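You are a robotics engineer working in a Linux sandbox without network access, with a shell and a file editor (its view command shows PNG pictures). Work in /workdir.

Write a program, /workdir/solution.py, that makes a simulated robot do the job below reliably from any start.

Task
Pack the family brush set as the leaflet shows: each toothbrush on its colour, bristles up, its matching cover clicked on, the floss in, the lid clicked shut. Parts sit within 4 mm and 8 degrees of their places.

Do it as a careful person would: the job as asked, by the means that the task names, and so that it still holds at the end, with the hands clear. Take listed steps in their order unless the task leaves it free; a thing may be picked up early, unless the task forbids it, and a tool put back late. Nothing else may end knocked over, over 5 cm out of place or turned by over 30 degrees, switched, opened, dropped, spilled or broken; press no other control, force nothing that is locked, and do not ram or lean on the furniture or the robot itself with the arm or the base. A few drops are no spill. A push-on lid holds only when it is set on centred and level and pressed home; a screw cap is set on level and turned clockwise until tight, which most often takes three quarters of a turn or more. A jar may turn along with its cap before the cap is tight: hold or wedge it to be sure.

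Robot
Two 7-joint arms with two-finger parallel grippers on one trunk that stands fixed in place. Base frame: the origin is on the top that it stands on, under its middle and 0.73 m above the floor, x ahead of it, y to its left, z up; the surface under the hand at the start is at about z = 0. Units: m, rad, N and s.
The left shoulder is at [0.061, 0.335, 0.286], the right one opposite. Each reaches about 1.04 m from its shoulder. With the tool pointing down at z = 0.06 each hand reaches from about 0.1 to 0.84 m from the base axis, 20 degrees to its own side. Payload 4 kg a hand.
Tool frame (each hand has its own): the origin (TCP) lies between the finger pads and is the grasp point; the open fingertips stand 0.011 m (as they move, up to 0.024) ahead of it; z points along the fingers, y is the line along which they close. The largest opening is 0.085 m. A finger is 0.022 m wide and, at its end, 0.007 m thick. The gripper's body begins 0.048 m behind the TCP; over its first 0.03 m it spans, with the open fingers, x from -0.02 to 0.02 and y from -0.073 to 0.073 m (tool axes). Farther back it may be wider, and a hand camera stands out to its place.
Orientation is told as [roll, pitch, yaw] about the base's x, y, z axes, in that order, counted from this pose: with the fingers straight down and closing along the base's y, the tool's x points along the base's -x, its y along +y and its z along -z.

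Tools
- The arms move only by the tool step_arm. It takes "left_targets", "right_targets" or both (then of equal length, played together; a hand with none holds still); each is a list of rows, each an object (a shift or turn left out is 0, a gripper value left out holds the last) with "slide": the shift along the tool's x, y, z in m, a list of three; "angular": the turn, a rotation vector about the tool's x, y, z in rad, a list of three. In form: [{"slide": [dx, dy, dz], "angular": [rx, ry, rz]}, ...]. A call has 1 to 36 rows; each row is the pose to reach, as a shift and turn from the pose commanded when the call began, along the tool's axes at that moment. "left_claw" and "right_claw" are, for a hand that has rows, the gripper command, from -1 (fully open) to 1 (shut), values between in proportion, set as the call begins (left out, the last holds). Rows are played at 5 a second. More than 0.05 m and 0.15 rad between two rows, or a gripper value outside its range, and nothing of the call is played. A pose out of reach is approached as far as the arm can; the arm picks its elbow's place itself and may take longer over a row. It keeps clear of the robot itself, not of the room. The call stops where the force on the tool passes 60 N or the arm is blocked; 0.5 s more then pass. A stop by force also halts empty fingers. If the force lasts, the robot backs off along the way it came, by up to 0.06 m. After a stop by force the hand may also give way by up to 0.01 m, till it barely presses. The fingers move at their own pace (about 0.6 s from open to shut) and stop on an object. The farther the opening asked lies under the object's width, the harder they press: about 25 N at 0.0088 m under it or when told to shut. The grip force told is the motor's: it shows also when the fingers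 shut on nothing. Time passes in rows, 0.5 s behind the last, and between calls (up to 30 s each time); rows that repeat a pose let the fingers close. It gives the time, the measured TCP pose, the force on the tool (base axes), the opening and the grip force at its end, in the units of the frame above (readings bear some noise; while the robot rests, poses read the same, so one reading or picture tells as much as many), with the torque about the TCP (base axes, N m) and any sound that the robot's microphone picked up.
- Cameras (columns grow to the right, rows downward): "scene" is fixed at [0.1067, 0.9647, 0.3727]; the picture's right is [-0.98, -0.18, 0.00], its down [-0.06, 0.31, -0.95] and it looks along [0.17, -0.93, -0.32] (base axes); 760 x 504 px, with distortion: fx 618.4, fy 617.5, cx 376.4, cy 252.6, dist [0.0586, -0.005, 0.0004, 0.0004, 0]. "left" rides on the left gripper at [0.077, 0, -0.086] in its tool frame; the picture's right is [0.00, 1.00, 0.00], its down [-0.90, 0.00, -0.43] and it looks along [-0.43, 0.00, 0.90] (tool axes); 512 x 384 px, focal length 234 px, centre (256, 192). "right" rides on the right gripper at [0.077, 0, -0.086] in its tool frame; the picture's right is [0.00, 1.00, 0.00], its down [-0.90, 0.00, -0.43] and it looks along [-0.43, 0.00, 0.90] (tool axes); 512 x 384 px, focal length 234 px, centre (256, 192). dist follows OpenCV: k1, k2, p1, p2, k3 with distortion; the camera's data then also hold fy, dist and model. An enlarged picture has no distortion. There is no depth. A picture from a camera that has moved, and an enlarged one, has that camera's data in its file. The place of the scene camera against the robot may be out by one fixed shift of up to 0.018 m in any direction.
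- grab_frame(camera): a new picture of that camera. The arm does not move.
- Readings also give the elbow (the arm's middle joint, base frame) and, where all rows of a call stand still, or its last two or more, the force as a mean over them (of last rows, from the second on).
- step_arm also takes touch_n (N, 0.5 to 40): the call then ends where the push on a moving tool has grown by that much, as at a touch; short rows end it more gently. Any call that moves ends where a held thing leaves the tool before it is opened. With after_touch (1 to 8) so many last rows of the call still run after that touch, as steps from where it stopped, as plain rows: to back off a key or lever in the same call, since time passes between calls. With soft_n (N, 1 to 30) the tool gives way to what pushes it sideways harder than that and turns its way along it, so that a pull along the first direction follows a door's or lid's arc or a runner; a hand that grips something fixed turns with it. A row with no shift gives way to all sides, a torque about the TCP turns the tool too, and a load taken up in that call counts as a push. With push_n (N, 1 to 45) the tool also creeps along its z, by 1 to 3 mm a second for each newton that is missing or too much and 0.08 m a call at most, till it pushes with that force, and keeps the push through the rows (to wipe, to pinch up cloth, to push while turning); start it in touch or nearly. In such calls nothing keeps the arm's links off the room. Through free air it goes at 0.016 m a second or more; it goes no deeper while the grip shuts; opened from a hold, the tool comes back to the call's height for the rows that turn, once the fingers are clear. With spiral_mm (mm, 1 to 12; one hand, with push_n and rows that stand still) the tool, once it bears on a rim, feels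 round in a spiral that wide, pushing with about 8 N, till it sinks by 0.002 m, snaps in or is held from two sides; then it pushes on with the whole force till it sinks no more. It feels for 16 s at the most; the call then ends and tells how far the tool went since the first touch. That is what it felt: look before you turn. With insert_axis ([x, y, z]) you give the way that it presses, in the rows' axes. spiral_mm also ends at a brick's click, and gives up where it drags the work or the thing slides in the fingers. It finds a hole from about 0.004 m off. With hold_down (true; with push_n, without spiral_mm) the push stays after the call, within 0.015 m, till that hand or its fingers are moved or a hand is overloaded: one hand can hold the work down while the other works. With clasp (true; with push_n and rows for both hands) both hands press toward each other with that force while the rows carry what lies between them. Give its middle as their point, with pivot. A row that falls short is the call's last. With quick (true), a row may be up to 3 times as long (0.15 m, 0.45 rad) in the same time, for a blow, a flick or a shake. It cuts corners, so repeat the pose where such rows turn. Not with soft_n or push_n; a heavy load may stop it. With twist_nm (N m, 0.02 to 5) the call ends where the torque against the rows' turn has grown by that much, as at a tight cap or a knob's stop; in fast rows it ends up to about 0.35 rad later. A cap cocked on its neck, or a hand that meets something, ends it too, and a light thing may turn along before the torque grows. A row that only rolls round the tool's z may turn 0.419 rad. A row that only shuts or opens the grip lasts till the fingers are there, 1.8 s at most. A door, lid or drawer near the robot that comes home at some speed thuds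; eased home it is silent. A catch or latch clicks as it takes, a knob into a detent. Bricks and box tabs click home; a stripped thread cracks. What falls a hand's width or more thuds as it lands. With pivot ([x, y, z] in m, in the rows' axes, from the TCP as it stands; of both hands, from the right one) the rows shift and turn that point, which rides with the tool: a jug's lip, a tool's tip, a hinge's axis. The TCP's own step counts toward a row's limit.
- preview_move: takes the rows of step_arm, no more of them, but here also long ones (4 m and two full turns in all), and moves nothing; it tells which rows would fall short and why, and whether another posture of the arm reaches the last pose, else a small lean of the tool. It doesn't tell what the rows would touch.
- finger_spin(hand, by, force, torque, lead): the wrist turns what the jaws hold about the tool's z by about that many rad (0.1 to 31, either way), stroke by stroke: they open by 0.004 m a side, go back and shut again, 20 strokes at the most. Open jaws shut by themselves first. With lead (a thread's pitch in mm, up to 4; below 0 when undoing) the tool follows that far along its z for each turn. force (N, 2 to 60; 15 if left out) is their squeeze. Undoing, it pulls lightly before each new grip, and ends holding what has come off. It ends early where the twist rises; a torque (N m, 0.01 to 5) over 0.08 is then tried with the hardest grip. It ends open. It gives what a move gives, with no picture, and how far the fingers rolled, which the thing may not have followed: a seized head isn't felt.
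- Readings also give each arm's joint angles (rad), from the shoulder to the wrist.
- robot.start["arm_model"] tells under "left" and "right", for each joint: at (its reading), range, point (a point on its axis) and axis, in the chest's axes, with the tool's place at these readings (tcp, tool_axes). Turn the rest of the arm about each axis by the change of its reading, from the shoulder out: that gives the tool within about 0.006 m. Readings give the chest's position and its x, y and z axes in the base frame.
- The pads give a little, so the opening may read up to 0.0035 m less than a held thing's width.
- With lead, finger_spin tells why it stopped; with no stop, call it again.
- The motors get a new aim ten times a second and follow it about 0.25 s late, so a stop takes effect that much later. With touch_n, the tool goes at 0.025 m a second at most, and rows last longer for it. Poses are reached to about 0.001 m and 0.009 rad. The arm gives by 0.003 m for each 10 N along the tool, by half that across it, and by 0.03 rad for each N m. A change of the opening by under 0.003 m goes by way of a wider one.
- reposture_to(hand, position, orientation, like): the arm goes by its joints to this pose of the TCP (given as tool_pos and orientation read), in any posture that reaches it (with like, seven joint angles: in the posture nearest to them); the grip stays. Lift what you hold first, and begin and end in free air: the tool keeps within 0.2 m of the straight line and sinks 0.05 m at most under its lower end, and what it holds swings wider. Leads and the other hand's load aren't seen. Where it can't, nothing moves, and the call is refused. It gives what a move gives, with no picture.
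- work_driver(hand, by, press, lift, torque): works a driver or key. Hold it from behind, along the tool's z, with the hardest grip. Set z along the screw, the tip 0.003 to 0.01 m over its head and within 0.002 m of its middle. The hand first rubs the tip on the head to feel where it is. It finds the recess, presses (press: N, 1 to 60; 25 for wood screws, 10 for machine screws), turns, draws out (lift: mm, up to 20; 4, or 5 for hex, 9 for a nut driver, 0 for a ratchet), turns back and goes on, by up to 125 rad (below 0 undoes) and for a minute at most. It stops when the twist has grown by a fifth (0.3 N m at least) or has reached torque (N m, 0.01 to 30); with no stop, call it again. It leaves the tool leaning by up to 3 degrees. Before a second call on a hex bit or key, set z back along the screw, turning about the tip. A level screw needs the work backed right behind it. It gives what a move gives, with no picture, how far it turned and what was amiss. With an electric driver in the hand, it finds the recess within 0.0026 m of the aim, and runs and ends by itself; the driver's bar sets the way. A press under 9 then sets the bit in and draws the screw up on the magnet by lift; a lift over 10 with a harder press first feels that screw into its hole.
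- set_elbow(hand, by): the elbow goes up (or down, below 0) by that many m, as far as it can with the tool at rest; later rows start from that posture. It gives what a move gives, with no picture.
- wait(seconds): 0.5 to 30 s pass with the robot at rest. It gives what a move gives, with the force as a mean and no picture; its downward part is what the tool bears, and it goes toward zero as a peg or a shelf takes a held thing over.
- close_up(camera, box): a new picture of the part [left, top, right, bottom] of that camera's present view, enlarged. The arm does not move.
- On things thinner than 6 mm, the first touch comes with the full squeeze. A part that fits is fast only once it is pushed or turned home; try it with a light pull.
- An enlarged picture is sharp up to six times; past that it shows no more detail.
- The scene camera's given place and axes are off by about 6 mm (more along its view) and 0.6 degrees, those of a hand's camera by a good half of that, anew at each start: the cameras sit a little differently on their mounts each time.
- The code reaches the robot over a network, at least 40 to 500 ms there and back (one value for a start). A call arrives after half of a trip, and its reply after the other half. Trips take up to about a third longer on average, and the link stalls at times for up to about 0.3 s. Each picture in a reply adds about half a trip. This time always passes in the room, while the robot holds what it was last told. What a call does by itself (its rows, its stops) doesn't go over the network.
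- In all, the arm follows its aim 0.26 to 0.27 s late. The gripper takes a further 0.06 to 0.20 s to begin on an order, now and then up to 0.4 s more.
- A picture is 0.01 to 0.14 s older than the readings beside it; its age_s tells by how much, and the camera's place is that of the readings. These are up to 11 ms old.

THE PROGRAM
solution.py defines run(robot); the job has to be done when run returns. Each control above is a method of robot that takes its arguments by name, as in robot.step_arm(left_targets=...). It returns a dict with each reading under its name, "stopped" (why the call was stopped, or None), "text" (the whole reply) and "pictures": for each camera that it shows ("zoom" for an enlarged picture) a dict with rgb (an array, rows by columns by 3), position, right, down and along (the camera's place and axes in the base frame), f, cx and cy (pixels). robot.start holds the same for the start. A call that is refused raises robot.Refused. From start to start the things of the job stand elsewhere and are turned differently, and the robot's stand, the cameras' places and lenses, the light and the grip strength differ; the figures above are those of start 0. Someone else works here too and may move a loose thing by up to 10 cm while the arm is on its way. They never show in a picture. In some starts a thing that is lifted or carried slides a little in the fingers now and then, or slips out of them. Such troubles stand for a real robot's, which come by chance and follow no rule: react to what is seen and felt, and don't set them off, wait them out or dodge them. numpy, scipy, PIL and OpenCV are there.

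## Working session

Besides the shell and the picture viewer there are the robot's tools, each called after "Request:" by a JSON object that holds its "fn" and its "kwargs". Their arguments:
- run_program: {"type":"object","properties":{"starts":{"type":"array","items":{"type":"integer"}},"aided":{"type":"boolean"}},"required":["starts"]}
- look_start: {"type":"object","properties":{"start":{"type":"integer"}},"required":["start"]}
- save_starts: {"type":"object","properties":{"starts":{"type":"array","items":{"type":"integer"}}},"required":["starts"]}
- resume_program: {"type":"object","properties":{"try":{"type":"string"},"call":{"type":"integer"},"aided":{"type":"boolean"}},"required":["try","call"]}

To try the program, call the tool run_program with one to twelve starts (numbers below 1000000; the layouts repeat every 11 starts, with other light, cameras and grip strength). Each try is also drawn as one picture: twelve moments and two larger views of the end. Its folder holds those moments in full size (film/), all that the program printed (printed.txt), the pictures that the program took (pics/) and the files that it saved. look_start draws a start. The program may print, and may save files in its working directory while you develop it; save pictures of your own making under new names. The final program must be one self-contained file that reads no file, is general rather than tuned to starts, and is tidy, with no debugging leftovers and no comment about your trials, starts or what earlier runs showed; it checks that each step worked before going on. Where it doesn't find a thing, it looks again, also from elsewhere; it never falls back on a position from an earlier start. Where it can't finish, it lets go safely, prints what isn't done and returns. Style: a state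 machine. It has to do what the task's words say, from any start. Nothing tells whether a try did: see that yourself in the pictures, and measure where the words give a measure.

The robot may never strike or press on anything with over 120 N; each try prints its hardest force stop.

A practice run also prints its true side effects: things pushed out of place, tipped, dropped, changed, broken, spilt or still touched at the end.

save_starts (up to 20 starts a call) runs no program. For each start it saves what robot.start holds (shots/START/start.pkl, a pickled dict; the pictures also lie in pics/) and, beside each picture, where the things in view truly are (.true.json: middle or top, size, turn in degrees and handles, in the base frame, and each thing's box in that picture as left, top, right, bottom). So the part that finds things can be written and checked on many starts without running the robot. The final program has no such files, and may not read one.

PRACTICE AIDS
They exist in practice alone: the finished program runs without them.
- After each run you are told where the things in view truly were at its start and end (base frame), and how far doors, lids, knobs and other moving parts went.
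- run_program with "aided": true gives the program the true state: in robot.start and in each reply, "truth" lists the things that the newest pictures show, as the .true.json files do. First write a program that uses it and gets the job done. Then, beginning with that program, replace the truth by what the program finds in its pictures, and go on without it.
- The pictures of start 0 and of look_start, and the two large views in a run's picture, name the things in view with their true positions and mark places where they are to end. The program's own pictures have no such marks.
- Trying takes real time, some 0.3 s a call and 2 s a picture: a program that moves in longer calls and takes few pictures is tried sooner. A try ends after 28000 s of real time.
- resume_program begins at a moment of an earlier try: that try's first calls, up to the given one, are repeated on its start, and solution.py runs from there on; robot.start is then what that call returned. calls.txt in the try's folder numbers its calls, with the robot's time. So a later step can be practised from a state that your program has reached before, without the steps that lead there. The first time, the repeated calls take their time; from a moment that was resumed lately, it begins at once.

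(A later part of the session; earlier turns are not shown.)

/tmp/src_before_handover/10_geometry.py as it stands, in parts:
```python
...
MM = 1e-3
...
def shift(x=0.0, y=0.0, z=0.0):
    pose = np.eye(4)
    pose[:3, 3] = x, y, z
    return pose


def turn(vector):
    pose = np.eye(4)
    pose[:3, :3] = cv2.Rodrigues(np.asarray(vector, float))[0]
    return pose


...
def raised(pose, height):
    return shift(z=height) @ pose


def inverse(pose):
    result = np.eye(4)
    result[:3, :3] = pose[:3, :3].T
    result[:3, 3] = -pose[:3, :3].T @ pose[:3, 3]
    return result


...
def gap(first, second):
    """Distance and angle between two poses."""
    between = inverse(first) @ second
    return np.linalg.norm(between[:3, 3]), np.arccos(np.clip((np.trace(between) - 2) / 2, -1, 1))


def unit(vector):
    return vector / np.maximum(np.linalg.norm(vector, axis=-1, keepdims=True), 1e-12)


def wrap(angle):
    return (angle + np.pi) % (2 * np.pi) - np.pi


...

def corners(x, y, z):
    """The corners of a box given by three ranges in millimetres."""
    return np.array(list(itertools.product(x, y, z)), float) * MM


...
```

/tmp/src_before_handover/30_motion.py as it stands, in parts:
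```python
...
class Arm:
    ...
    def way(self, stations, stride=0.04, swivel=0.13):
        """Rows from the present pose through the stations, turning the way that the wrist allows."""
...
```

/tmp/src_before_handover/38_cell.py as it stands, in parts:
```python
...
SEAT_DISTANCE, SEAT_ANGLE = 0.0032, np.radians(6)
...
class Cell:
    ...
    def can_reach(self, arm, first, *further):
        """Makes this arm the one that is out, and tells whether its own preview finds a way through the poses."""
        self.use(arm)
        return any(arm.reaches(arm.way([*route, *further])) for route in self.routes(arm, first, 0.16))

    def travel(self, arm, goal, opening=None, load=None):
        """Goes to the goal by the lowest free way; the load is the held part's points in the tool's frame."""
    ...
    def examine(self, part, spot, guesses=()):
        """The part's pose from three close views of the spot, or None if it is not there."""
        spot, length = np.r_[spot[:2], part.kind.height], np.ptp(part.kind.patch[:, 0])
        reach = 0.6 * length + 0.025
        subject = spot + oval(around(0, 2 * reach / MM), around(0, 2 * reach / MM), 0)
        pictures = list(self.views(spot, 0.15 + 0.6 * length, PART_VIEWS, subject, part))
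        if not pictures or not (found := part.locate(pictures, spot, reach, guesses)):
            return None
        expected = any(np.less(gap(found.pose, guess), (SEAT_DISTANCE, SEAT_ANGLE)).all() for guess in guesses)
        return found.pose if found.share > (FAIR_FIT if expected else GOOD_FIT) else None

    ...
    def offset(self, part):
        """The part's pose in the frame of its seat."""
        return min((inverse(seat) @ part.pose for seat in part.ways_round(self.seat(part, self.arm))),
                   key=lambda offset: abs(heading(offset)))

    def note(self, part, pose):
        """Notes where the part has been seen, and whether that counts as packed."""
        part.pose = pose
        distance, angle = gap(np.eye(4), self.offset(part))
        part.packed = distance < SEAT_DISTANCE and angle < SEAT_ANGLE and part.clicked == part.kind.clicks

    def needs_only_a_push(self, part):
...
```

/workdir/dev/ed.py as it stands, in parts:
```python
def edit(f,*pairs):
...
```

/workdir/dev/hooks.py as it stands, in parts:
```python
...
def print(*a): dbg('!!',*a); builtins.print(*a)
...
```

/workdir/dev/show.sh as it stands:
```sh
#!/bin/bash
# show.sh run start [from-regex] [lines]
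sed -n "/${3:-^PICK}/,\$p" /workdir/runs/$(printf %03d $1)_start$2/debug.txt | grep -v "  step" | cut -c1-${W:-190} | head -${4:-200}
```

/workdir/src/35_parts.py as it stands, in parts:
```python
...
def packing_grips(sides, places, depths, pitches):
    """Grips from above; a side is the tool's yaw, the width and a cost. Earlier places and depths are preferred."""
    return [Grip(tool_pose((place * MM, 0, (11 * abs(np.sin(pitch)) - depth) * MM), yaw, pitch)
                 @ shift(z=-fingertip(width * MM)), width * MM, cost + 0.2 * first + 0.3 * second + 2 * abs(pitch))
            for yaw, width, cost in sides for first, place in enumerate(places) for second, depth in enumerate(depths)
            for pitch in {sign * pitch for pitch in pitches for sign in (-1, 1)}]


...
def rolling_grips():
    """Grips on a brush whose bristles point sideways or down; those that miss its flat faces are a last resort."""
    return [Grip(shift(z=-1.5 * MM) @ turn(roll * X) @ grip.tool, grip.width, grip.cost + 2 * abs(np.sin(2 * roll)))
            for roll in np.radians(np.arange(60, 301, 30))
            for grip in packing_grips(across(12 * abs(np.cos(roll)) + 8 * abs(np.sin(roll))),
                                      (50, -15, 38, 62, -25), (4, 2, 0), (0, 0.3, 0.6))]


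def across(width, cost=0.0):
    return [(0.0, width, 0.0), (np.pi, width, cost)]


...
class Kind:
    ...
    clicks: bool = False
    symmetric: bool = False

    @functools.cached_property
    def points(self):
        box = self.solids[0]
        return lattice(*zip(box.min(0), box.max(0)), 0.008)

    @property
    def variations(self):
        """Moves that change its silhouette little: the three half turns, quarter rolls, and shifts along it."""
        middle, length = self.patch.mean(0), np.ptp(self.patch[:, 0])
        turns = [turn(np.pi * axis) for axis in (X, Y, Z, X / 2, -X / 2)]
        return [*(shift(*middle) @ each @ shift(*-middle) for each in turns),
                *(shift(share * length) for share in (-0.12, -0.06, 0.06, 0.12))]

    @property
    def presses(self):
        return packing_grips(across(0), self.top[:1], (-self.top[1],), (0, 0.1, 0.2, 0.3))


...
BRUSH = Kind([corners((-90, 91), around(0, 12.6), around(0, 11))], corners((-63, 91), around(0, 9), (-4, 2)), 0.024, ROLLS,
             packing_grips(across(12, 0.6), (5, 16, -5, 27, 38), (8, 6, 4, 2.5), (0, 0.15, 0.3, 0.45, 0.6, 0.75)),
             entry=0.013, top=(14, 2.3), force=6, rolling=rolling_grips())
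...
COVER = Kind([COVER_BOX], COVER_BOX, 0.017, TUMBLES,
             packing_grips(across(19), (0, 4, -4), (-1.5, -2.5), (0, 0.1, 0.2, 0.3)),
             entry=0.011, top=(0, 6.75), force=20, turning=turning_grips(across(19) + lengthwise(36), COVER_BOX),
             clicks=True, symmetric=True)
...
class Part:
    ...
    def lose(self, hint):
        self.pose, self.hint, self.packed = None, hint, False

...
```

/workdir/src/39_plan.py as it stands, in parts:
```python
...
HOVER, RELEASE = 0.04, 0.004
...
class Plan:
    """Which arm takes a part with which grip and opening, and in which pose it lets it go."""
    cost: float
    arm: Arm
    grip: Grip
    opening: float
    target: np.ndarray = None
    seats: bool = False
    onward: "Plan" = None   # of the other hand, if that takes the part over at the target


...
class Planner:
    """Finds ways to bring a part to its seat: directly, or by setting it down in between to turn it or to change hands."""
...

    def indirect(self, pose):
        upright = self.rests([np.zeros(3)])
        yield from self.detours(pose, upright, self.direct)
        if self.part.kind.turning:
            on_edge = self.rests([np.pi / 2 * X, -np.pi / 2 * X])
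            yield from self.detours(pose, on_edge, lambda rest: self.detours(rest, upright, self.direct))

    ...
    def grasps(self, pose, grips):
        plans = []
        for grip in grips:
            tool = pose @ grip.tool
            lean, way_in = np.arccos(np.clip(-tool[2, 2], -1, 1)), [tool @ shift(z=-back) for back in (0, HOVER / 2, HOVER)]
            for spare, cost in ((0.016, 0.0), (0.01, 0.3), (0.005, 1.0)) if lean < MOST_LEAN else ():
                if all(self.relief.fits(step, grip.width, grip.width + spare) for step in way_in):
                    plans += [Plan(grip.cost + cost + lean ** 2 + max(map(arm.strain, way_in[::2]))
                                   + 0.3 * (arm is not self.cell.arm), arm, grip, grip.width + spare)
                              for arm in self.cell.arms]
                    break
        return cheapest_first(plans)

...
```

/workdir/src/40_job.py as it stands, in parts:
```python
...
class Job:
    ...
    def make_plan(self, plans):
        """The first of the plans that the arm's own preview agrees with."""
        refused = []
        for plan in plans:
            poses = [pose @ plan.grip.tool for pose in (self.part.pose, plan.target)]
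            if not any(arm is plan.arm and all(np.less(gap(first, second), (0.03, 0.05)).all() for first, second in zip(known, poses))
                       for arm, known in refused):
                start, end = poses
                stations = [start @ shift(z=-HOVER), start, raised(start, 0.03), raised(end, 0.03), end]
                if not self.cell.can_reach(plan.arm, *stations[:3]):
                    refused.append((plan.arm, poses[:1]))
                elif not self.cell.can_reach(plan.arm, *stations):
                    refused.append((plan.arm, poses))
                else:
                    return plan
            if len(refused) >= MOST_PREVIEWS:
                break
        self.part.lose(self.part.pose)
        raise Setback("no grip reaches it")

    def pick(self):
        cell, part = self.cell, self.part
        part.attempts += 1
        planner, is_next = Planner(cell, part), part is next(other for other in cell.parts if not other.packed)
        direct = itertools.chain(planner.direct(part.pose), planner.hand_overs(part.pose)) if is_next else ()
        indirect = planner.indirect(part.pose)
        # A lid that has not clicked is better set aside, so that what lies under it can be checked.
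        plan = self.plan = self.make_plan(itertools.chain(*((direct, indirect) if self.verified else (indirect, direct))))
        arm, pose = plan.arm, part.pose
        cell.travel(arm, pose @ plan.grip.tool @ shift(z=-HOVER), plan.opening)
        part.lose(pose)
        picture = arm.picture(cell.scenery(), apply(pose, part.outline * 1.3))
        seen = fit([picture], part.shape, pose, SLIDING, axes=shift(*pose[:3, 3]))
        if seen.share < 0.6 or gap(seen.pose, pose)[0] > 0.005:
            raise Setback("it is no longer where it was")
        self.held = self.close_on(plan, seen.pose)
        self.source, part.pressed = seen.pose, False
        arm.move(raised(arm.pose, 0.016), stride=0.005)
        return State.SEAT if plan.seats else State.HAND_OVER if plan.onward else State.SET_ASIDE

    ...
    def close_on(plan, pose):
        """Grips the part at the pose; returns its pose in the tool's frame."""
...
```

```bash
cd /workdir; cat /tmp/t1.out | cut -c1-200; for s in 0 1 4 5; do echo == $s; W=210 dev/show.sh 26 $s INJECTED 600 | grep -E "examine|plan|in hand|HAND|!!|preview|SHORT|verify" | grep -v injected | head -48; done
```

```text
19 12 floss 103 BAD [254.   183.94  20.05] yaw -78.1 tilt 86.7 0.55 was 0.91 [213. 169.  23.] -90.0 0
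19 19 floss 97 BAD [255.83  81.76  -4.11] yaw -77.5 tilt 168.6 0.0 was 0.95 [215.  70.  23.] -90.0 0
144 2.2352679553959103
== 0
   examine orange brush pics [33, 34, 35] seat[ 0.4  0.3 -0.3] rot [0.  0.  0.1] share 0.85/588 TRUE [248. 170.  26.] yaw -90.0 tilt 0
   plan right cost 1.7 grip [-2.1  0.  18.2] z [0.3, -0.0, -0.96] x [0.96, -0.0, 0.3] w 12 open 28 SEAT (5 calls)
   examine green brush pics [40, 41, 42] [237.3 331.8  25.3] yaw 88.7 tilt 0.0 share 0.88/837 TRUE [238. 332.  27.] yaw -91.0 tilt 1
   plan right cost 1.1 grip [-5.  0. 16.] z [0.0, 0.0, -1.0] x [1.0, -0.0, 0.0] w 12 open 28 SEAT (2 calls)
   in hand: chosen [ 1.9 -0.1  1.5] rot [-0.   1.3 -0.1] ['0.83', '0.94', '0.83', '0.83'] slid [ 1.9 -0.1  1.5] rot [-0.   1.3 -0.1] pic 44 est [277.1 171.4  56.9] yaw 89.4 tilt 1.3 TRUE [277. 172.  57.] yaw -9
   verify green brush pics [45, 46, 47] seat[-0.6  0.5 -0.5] rot [ 0.  -0.  -0.1] share 0.85/436 TRUE [278. 169.  26.] yaw -90.0 tilt 0
   plan left cost 0.3 grip [ 5.  0. 16.] z [0.0, 0.0, -1.0] x [-1.0, 0.0, 0.0] w 12 open 28 SEAT (4 calls)
   examine pink brush pics [52, 53, 54] [336.7 308.8  30.5] yaw 90.1 tilt 3.8 share 0.90/654 TRUE [337. 308.  30.] yaw -90.0 tilt 3
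   plan left cost 0.6 grip [ 5.  0. 16.] z [0.0, 0.0, -1.0] x [-1.0, 0.0, 0.0] w 12 open 28 SEAT (2 calls)
   in hand: chosen [-0.3  0.1  0.3] rot [ 0.  0. -0.] ['0.89', '0.90', '0.90', '0.90'] slid [-0.3  0.1  0.8] rot [ 0.   0.1 -0. ] pic 56 est [306.6 170.6  56.7] yaw 90.1 tilt 0.4 TRUE [307. 170.  56.] yaw -90.0
   verify pink brush pics [57, 58, 59] seat[ 0.6 -0.3  0.6] rot [-0.  -0.  -0.1] share 0.86/459 TRUE [308. 170.  26.] yaw -90.0 tilt 0
   plan left cost 1.2 grip [12.1  0.  18.2] z [-0.3, 0.0, -0.96] x [-0.96, 0.0, 0.3] w 12 open 28 SEAT (2 calls)
   examine blue brush pics [64, 65, 66] [321.9 205.9  30. ] yaw 88.7 tilt 45.6 share 0.87/741 TRUE [323. 205.  30.] yaw -91.0 tilt 48
   plan left cost -0.3 grip [ 42.9 -22.7  11.6] z [0.3, 0.83, -0.48] x [-0.96, 0.26, -0.15] w 13 open 29 to [380.   0. 260.] yaw 161.4 tilt 39.6 ONWARD [-8.5  0.  18. ] z [0.56, 0.0, -0.83] (2 calls)
!! Could not take it (blue brush): the fingers closed to 8.5 mm
   examine blue brush pics [68, 69, 70] [320.3 205.3  25. ] yaw 89.6 tilt 91.0 share 0.85/602 TRUE [322. 205.  25.] yaw -91.0 tilt 90
   plan left cost 1.3 grip [ 69.1 -26.2  -1.5] z [-0.3, 0.96, -0.0] x [0.96, 0.3, -0.0] w 8 open 24 to [380.   0. 260.] yaw 167.4 tilt 45.2 ONWARD [ 5.  0. 16.] z [0.0, 0.0, -1.0] (2 calls)
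HAND_OVER blue brush call 380 t 518
!! Could not pass it to the other hand (blue brush): stopped in row 7 (left hand): the held thing left the tool; the commanded pose is now the measured one
   examine blue brush pics [72, 73, 74] [322.2 199.6  28.5] yaw 90.0 tilt 27.1 share 0.87/670 TRUE [323. 199.  29.] yaw -90.0 tilt 29
   plan left cost -0.6 grip [ 57.1 -22.7  11.6] z [-0.3, 0.83, -0.48] x [-0.96, -0.26, 0.15] w 13 open 23 to [380.   0. 260.] yaw 163.1 tilt 31.0 ONWARD [ 5.  0. 16.] z [0.0, 0.0, -1.0] (2 calls)
!! Could not take it (blue brush): the fingers closed to 8.5 mm
   examine blue brush pics [76, 77, 78] [322.  199.6  28.8] yaw 89.7 tilt 48.6 share 0.84/617 TRUE [323. 199.  29.] yaw -90.0 tilt 52
   plan left cost -1.1 grip [ 62.  -20.8  10.5] z [0.0, 0.87, -0.5] x [-1.0, 0.0, 0.0] w 13 open 29 to [380.   0. 260.] yaw 171.4 tilt 29.7 ONWARD [ 1.4  0.  17.4] z [0.15, 0.0, -0.99] (2 calls)
!! Could not take it (blue brush): the fingers closed to 9.2 mm
   examine blue brush pics [80, 81, 82] [320.1 199.7  24.5] yaw 89.4 tilt 88.7 share 0.84/610 TRUE [321. 199.  25.] yaw -91.0 tilt 90
   plan left cost 1.6 grip [ 75.5 -24.   -1.5] z [-0.56, 0.83, 0.0] x [0.83, 0.56, -0.0] w 8 open 24 to [380.   0. 260.] yaw 153.9 tilt 45.0 ONWARD [ 5.  0. 16.] z [0.0, 0.0, -1.0] (2 calls)
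HAND_OVER blue brush call 453 t 622
   in hand: chosen [-0.4  0.  -0.2] rot [-0.  0. -0.] ['0.88', '0.88', '0.89', '0.89'] slid [-0.5  0.1 -1.2] rot [-0.   0.3  0. ] pic 84 est [337.5 166.3  54. ] yaw 90.1 tilt 0.2 TRUE [338. 166.  53.] yaw -90.0
   verify blue brush pics [85, 86, 87] seat[-0.3 -0.1  0.2] rot [-0.  -0.  -0.1] share 0.84/475 TRUE [338. 169.  26.] yaw -90.0 tilt 0
!! The set is packed and the lid has clicked shut.
== 1
   examine orange brush pics [33, 34, 35] seat[ 0.5 -0.1  0.2] rot [ 0.   0.  -0.3] share 0.90/580 TRUE [248. 170.  26.] yaw -90.0 tilt 0
   plan right cost 1.7 grip [-2.1  0.  18.2] z [0.3, -0.0, -0.96] x [0.96, -0.0, 0.3] w 12 open 28 SEAT (5 calls)
   examine green brush pics [40, 41, 42] [225.6 375.9  26.3] yaw 90.1 tilt 7.2 share 0.91/689 TRUE [225. 376.  27.] yaw -90.0 tilt 8
   plan right cost 1.0 grip [-5.  0. 16.] z [0.0, 0.0, -1.0] x [1.0, -0.0, 0.0] w 12 open 28 SEAT (2 calls)
   in hand: chosen [1.  0.1 1.6] rot [-0.   0.2 -0. ] ['0.90', '0.97', '0.86', '0.82'] slid [1.  0.1 1.6] rot [-0.   0.2 -0. ] pic 44 est [277.3 170.2  56.9] yaw 90.0 tilt 0.4 TRUE [277. 170.  57.] yaw -90.0 ti
   verify green brush pics [45, 46, 47] seat[-0.8  0.6 -0.2] rot [ 0.   0.  -0.3] share 0.89/466 TRUE [278. 169.  26.] yaw -90.0 tilt 0
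   plan left cost 0.3 grip [ 5.  0. 16.] z [0.0, 0.0, -1.0] x [-1.0, 0.0, 0.0] w 12 open 28 SEAT (4 calls)
   examine pink brush pics [52, 53, 54] [314.4 205.3  33.5] yaw 89.1 tilt 10.1 share 0.89/708 TRUE [314. 207.  33.] yaw -91.0 tilt 14
   plan left cost 0.8 grip [-2.1  0.  18.2] z [0.3, 0.0, -0.96] x [-0.96, 0.0, -0.3] w 12 open 28 SEAT (2 calls)
   in hand: chosen [0.4 0.2 0.1] rot [ 0.  -0.1 -0. ] ['0.92', '0.91', '0.92', '0.42'] slid [0.4 0.2 0.3] rot [ 0.  -0.3 -0. ] pic 56 est [308.8 168.3  55.5] yaw 90.0 tilt 0.3 TRUE [309. 170.  55.] yaw -90.0 ti
   verify pink brush pics [57, 58, 59] seat[-0.3 -0.5  0.6] rot [ 0.  -0.   0.2] share 0.85/454 TRUE [309. 169.  26.] yaw -90.0 tilt 0
   plan left cost 1.1 grip [12.1  0.  18.2] z [-0.3, 0.0, -0.96] x [-0.96, 0.0, 0.3] w 12 open 28 SEAT (2 calls)
   examine blue brush pics [64, 65, 66] [323.8 225.7  31.8] yaw 90.2 tilt 39.6 share 0.90/792 TRUE [323. 227.  31.] yaw -90.0 tilt 40
   plan right cost 3.6 grip [-15.4   0.   23.9] z [0.43, 0.0, -0.9] x [-0.9, 0.0, -0.43] w 12 open 22 SEAT (5 calls)
   in hand: chosen [-0.6 -0.  -0.6] rot [ 0.   3.2 -0.3] ['0.45', '0.86', '0.42', '0.50'] slid [-0.6 -0.  -0.6] rot [ 0.   3.2 -0.3] pic 68 est [337.7 167.6  55.6] yaw 89.8 tilt 3.4 TRUE [337. 169.  55.] yaw -9
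   verify blue brush pics [69, 70, 71] seat[ 2.6 -0.7  0.2] rot [ 0. -0.  0.] share 0.85/468 TRUE [339. 172.  26.] yaw -90.0 tilt 0
!! The set is packed and the lid has clicked shut.
== 4
   examine orange brush pics [34, 35, 36] [291.8 168.3  26. ] yaw 92.2 tilt 170.9 share 0.96/455 TRUE [293. 169.  26.] yaw -88.0 tilt 171
   plan right cost 1.6 grip [ 50.   -0.  -21.5] z [0.0, 0.0, 1.0] x [1.0, 0.0, -0.0] w 12 open 28 to [380.   0. 260.] yaw -99.1 tilt 102.9 ONWARD [-5.4  0.  18.4] z [0.43, 0.0, -0.9] (5 calls)
HAND_OVER orange brush call 184 t 254
   in hand: chosen [0.1 0.1 0.3] rot [-0.   0.4  0.1] ['0.85', '0.85', '0.29', '0.46'] slid [-0.2  0.1  0.3] rot [0.  0.8 0.1] pic 38 est [246.6  69.2  55.7] yaw 90.0 tilt 0.2 TRUE [247.  71.  55.] yaw -90.0 ti
   verify orange brush pics [39, 40, 41] seat[0.3 0.7 0. ] rot [-0.   0.   0.1] share 0.90/525 TRUE [248.  70.  26.] yaw -90.0 tilt 0
      preview 224 ['right_targets'] (row 26: the arm would meet the other arm; short by 0.036 m and 0.087 rad; another posture of the arm reaches the last p
      preview 225 ['right_targets'] (row 33: the arm would meet the other arm; short by 0.026 m and 0.0 rad; another posture of the arm reaches the last pos
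   plan right cost 1.2 grip [ 1.4  0.  17.4] z [0.15, -0.0, -0.99] x [0.99, -0.0, 0.15] w 12 open 28 SEAT (7 calls)
   examine green brush pics [46, 47, 48] [241.9 217.1  29.1] yaw 89.5 tilt 3.4 share 0.92/729 TRUE [242. 218.  30.] yaw -91.0 tilt 3
   plan right cost 0.6 grip [ 5.  0. 16.] z [0.0, 0.0, -1.0] x [1.0, -0.0, 0.0] w 12 open 28 SEAT (2 calls)
   in hand: chosen [0.  0.1 0.3] rot [0.  0.2 0.2] ['0.90', '0.96', '0.66', '0.81'] slid [0.9 0.1 0.6] rot [0.  0.5 0.2] pic 50 est [277.5  69.   54.9] yaw 90.3 tilt 0.6 TRUE [278.  70.  56.] yaw -90.0 tilt 2
   verify green brush pics [51, 52, 53] seat[ 0.   1.4 -0.1] rot [-0.  -0.  -0.2] share 0.90/505 TRUE [277.  70.  26.] yaw -90.0 tilt 0
   plan left cost 0.5 grip [16.  0. 16.] z [0.0, 0.0, -1.0] x [-1.0, 0.0, 0.0] w 12 open 28 SEAT (4 calls)
   examine pink brush pics [58, 59, 60] [320.1 168.4  30.5] yaw -89.7 tilt 177.6 share 0.90/281 TRUE [321. 131.  34.] yaw -90.0 tilt 0
   plan left cost 0.8 grip [ 50.   -0.  -21.5] z [0.0, 0.0, 1.0] x [-1.0, 0.0, 0.0] w 12 open 28 to [380.   0. 260.] yaw 171.4 tilt 89.0 ONWARD [-2.1  0.  18.2] z [0.3, 0.0, -0.96] (2 calls)
HAND_OVER pink brush call 350 t 444
   in hand: chosen [0. 0. 0.] rot [0. 0. 0.] ['0.19', '0.25', '0.21', '0.29'] slid [ 1.9 -0.2  7.8] rot [-0.   5.1  0.4] pic 62 est [308.9  67.2  54.9] yaw 90.1 tilt 0.5 TRUE [308. 108.  53.] yaw 90.0 tilt 178
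!! Could not put it in its place and press it home (pink brush): it cannot be made out in the hand
   verify pink brush pics [63, 64, 65] seat[-1.  -0.7  1.3] rot [ 2.2 -2.   0.5] share 0.44/504 TRUE [308. 108.  25.] yaw 90.0 tilt 178
   examine pink brush pics [66, 67, 68] [307.8 108.2  24.6] yaw -89.6 tilt 176.1 share 0.99/336 TRUE [308. 108.  25.] yaw 90.0 tilt 178
   plan right cost 1.8 grip [ 38.   -0.  -23.5] z [0.0, 0.0, 1.0] x [-1.0, 0.0, 0.0] w 12 open 28 to [380.   0. 260.] yaw -156.7 tilt 100.9 ONWARD [-5.4  0.  18.4] z [0.43, 0.0, -0.9] (2 calls)
HAND_OVER pink brush call 399 t 510
   in hand: chosen [-0.2 -0.1  0.4] rot [-0.1  0.1  0.5] ['0.78', '0.81', '0.34', '0.42'] slid [-0.6 -0.   1.5] rot [ 0.  -0.1  0.5] pic 70 est [307.2  65.4  56.4] yaw 90.1 tilt 0.4 TRUE [308.  67.  57.] yaw -9
   verify pink brush pics [71, 72, 73] seat[ 0.2  1.3 -0.1] rot [-0.  -0.  -0.2] share 0.87/513 TRUE [307.  70.  26.] yaw -90.0 tilt 0
   plan right cost 1.8 grip [ 1.4  0.  21.4] z [0.15, -0.0, -0.99] x [0.99, -0.0, 0.15] w 12 open 28 SEAT (4 calls)
   examine blue brush pics [78, 79, 80] [295.8 205.9  28.7] yaw 89.3 tilt 2.9 share 0.90/718 TRUE [296. 207.  30.] yaw -91.0 tilt 2
   plan right cost 0.6 grip [ 5.  0. 16.] z [0.0, 0.0, -1.0] x [1.0, -0.0, 0.0] w 12 open 28 SEAT (2 calls)
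   in hand: chosen [0.7 0.2 1.6] rot [-0.  -0.2 -0.1] ['0.89', '0.96', '0.82', '0.86'] slid [0.7 0.2 1.6] rot [-0.  -0.2 -0.1] pic 82 est [338.1  69.6  56.1] yaw 89.7 tilt 0.4 TRUE [338.  70.  56.] yaw -90.0 ti
   verify blue brush pics [83, 84, 85] seat[-0.9 -0.9 -1.1] rot [-0.  -0.   0.4] share 0.85/433 TRUE [339.  69.  26.] yaw -90.0 tilt 0
!! The set is packed and the lid has clicked shut.
== 5
   examine orange brush pics [34, 35, 36] [295.5 249.4  27.5] yaw 90.0 tilt 0.0 share 0.93/795 TRUE [296. 249.  26.] yaw -90.0 tilt 1
   plan left cost 1.4 grip [-2.1  0.  22.2] z [0.3, 0.0, -0.96] x [-0.96, 0.0, -0.3] w 12 open 28 SEAT (2 calls)
   in hand: chosen [-0.1  0.2  0.1] rot [-0.   0.3  0.2] ['0.90', '0.92', '0.92', '0.61'] slid [-0.2  0.2 -0.5] rot [-0.   0.9  0.2] pic 38 est [248.8  69.2  57.6] yaw 90.4 tilt 0.5 TRUE [248.  69.  56.] yaw -9
   verify orange brush pics [39, 40, 41] seat[-0.1  0.1 -0.6] rot [ 0.  -0.   0.3] share 0.89/517 TRUE [248.  70.  26.] yaw -90.0 tilt 0
      preview 196 ['right_targets'] (row 26: the arm would meet the other arm; short by 0.04 m and 0.105 rad; another posture of the arm reaches the last po
      preview 197 ['right_targets'] (row 33: the arm would meet the other arm; short by 0.035 m and 0.0 rad; another posture of the arm reaches the last pos
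   plan right cost 1.5 grip [ 1.4  0.  17.4] z [0.15, -0.0, -0.99] x [0.99, -0.0, 0.15] w 12 open 22 SEAT (6 calls)
   examine green brush pics [46, 47, 48] seat[-1.   0.1 -0.6] rot [ 0.  -0.   0.2] share 0.84/541 TRUE [278.  69.  26.] yaw -90.0 tilt 0
   plan left cost 0.3 grip [ 5.  0. 16.] z [0.0, 0.0, -1.0] x [-1.0, 0.0, 0.0] w 12 open 28 SEAT (4 calls)
   examine pink brush pics [53, 54, 55] [348.4 272.9  28.5] yaw 92.9 tilt 13.7 share 0.93/733 TRUE [348. 273.  28.] yaw -87.0 tilt 15
   plan right cost 1.0 grip [ 5.  0. 16.] z [0.0, 0.0, -1.0] x [1.0, -0.0, 0.0] w 12 open 28 SEAT (4 calls)
   in hand: chosen [ 0.  -0.1  0. ] rot [ 0.  -0.   0.1] ['0.94', '0.94', '0.79', '0.81'] slid [ 0.1 -0.1  0.6] rot [ 0.  -0.5  0.1] pic 57 est [306.3  68.7  54. ] yaw 89.8 tilt 0.1 TRUE [306.  69.  53.] yaw -9
   verify pink brush pics [58, 59, 60] seat[0.3 0.8 0.7] rot [-0.  -0.   0.1] share 0.89/470 TRUE [307.  70.  26.] yaw -90.0 tilt 0
   plan right cost 0.9 grip [ 1.4  0.  17.4] z [0.15, -0.0, -0.99] x [0.99, -0.0, 0.15] w 12 open 28 SEAT (2 calls)
   examine blue brush pics [65, 66, 67] [280.  254.3  29.2] yaw 90.4 tilt 60.5 share 0.79/628 TRUE [280. 255.  30.] yaw -90.0 tilt 62
   plan left cost -1.6 grip [-15.  -20.   -1.5] z [0.0, 1.0, -0.0] x [-1.0, 0.0, 0.0] w 8 open 24 to [380.   0. 260.] yaw -173.9 tilt 44.6 ONWARD [41.6  0.  17.4] z [-0.15, 0.0, -0.99] (4 calls)
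HAND_OVER blue brush call 359 t 430
   in hand: chosen [-0.   0.2 -0.1] rot [0.  0.  0.1] ['0.89', '0.88', '0.88', '0.88'] slid [ 0.5  0.2 -0.2] rot [-0.   0.6  0.1] pic 69 est [337.4  68.9  55.9] yaw 90.3 tilt 0.3 TRUE [338.  69.  56.] yaw -90.0
   verify blue brush pics [70, 71, 72] seat[-1.6 -0.2 -0. ] rot [-0.  -0.   0.2] share 0.89/468 TRUE [338.  68.  26.] yaw -90.0 tilt 0
!! The set is packed and the lid has clicked shut.
```

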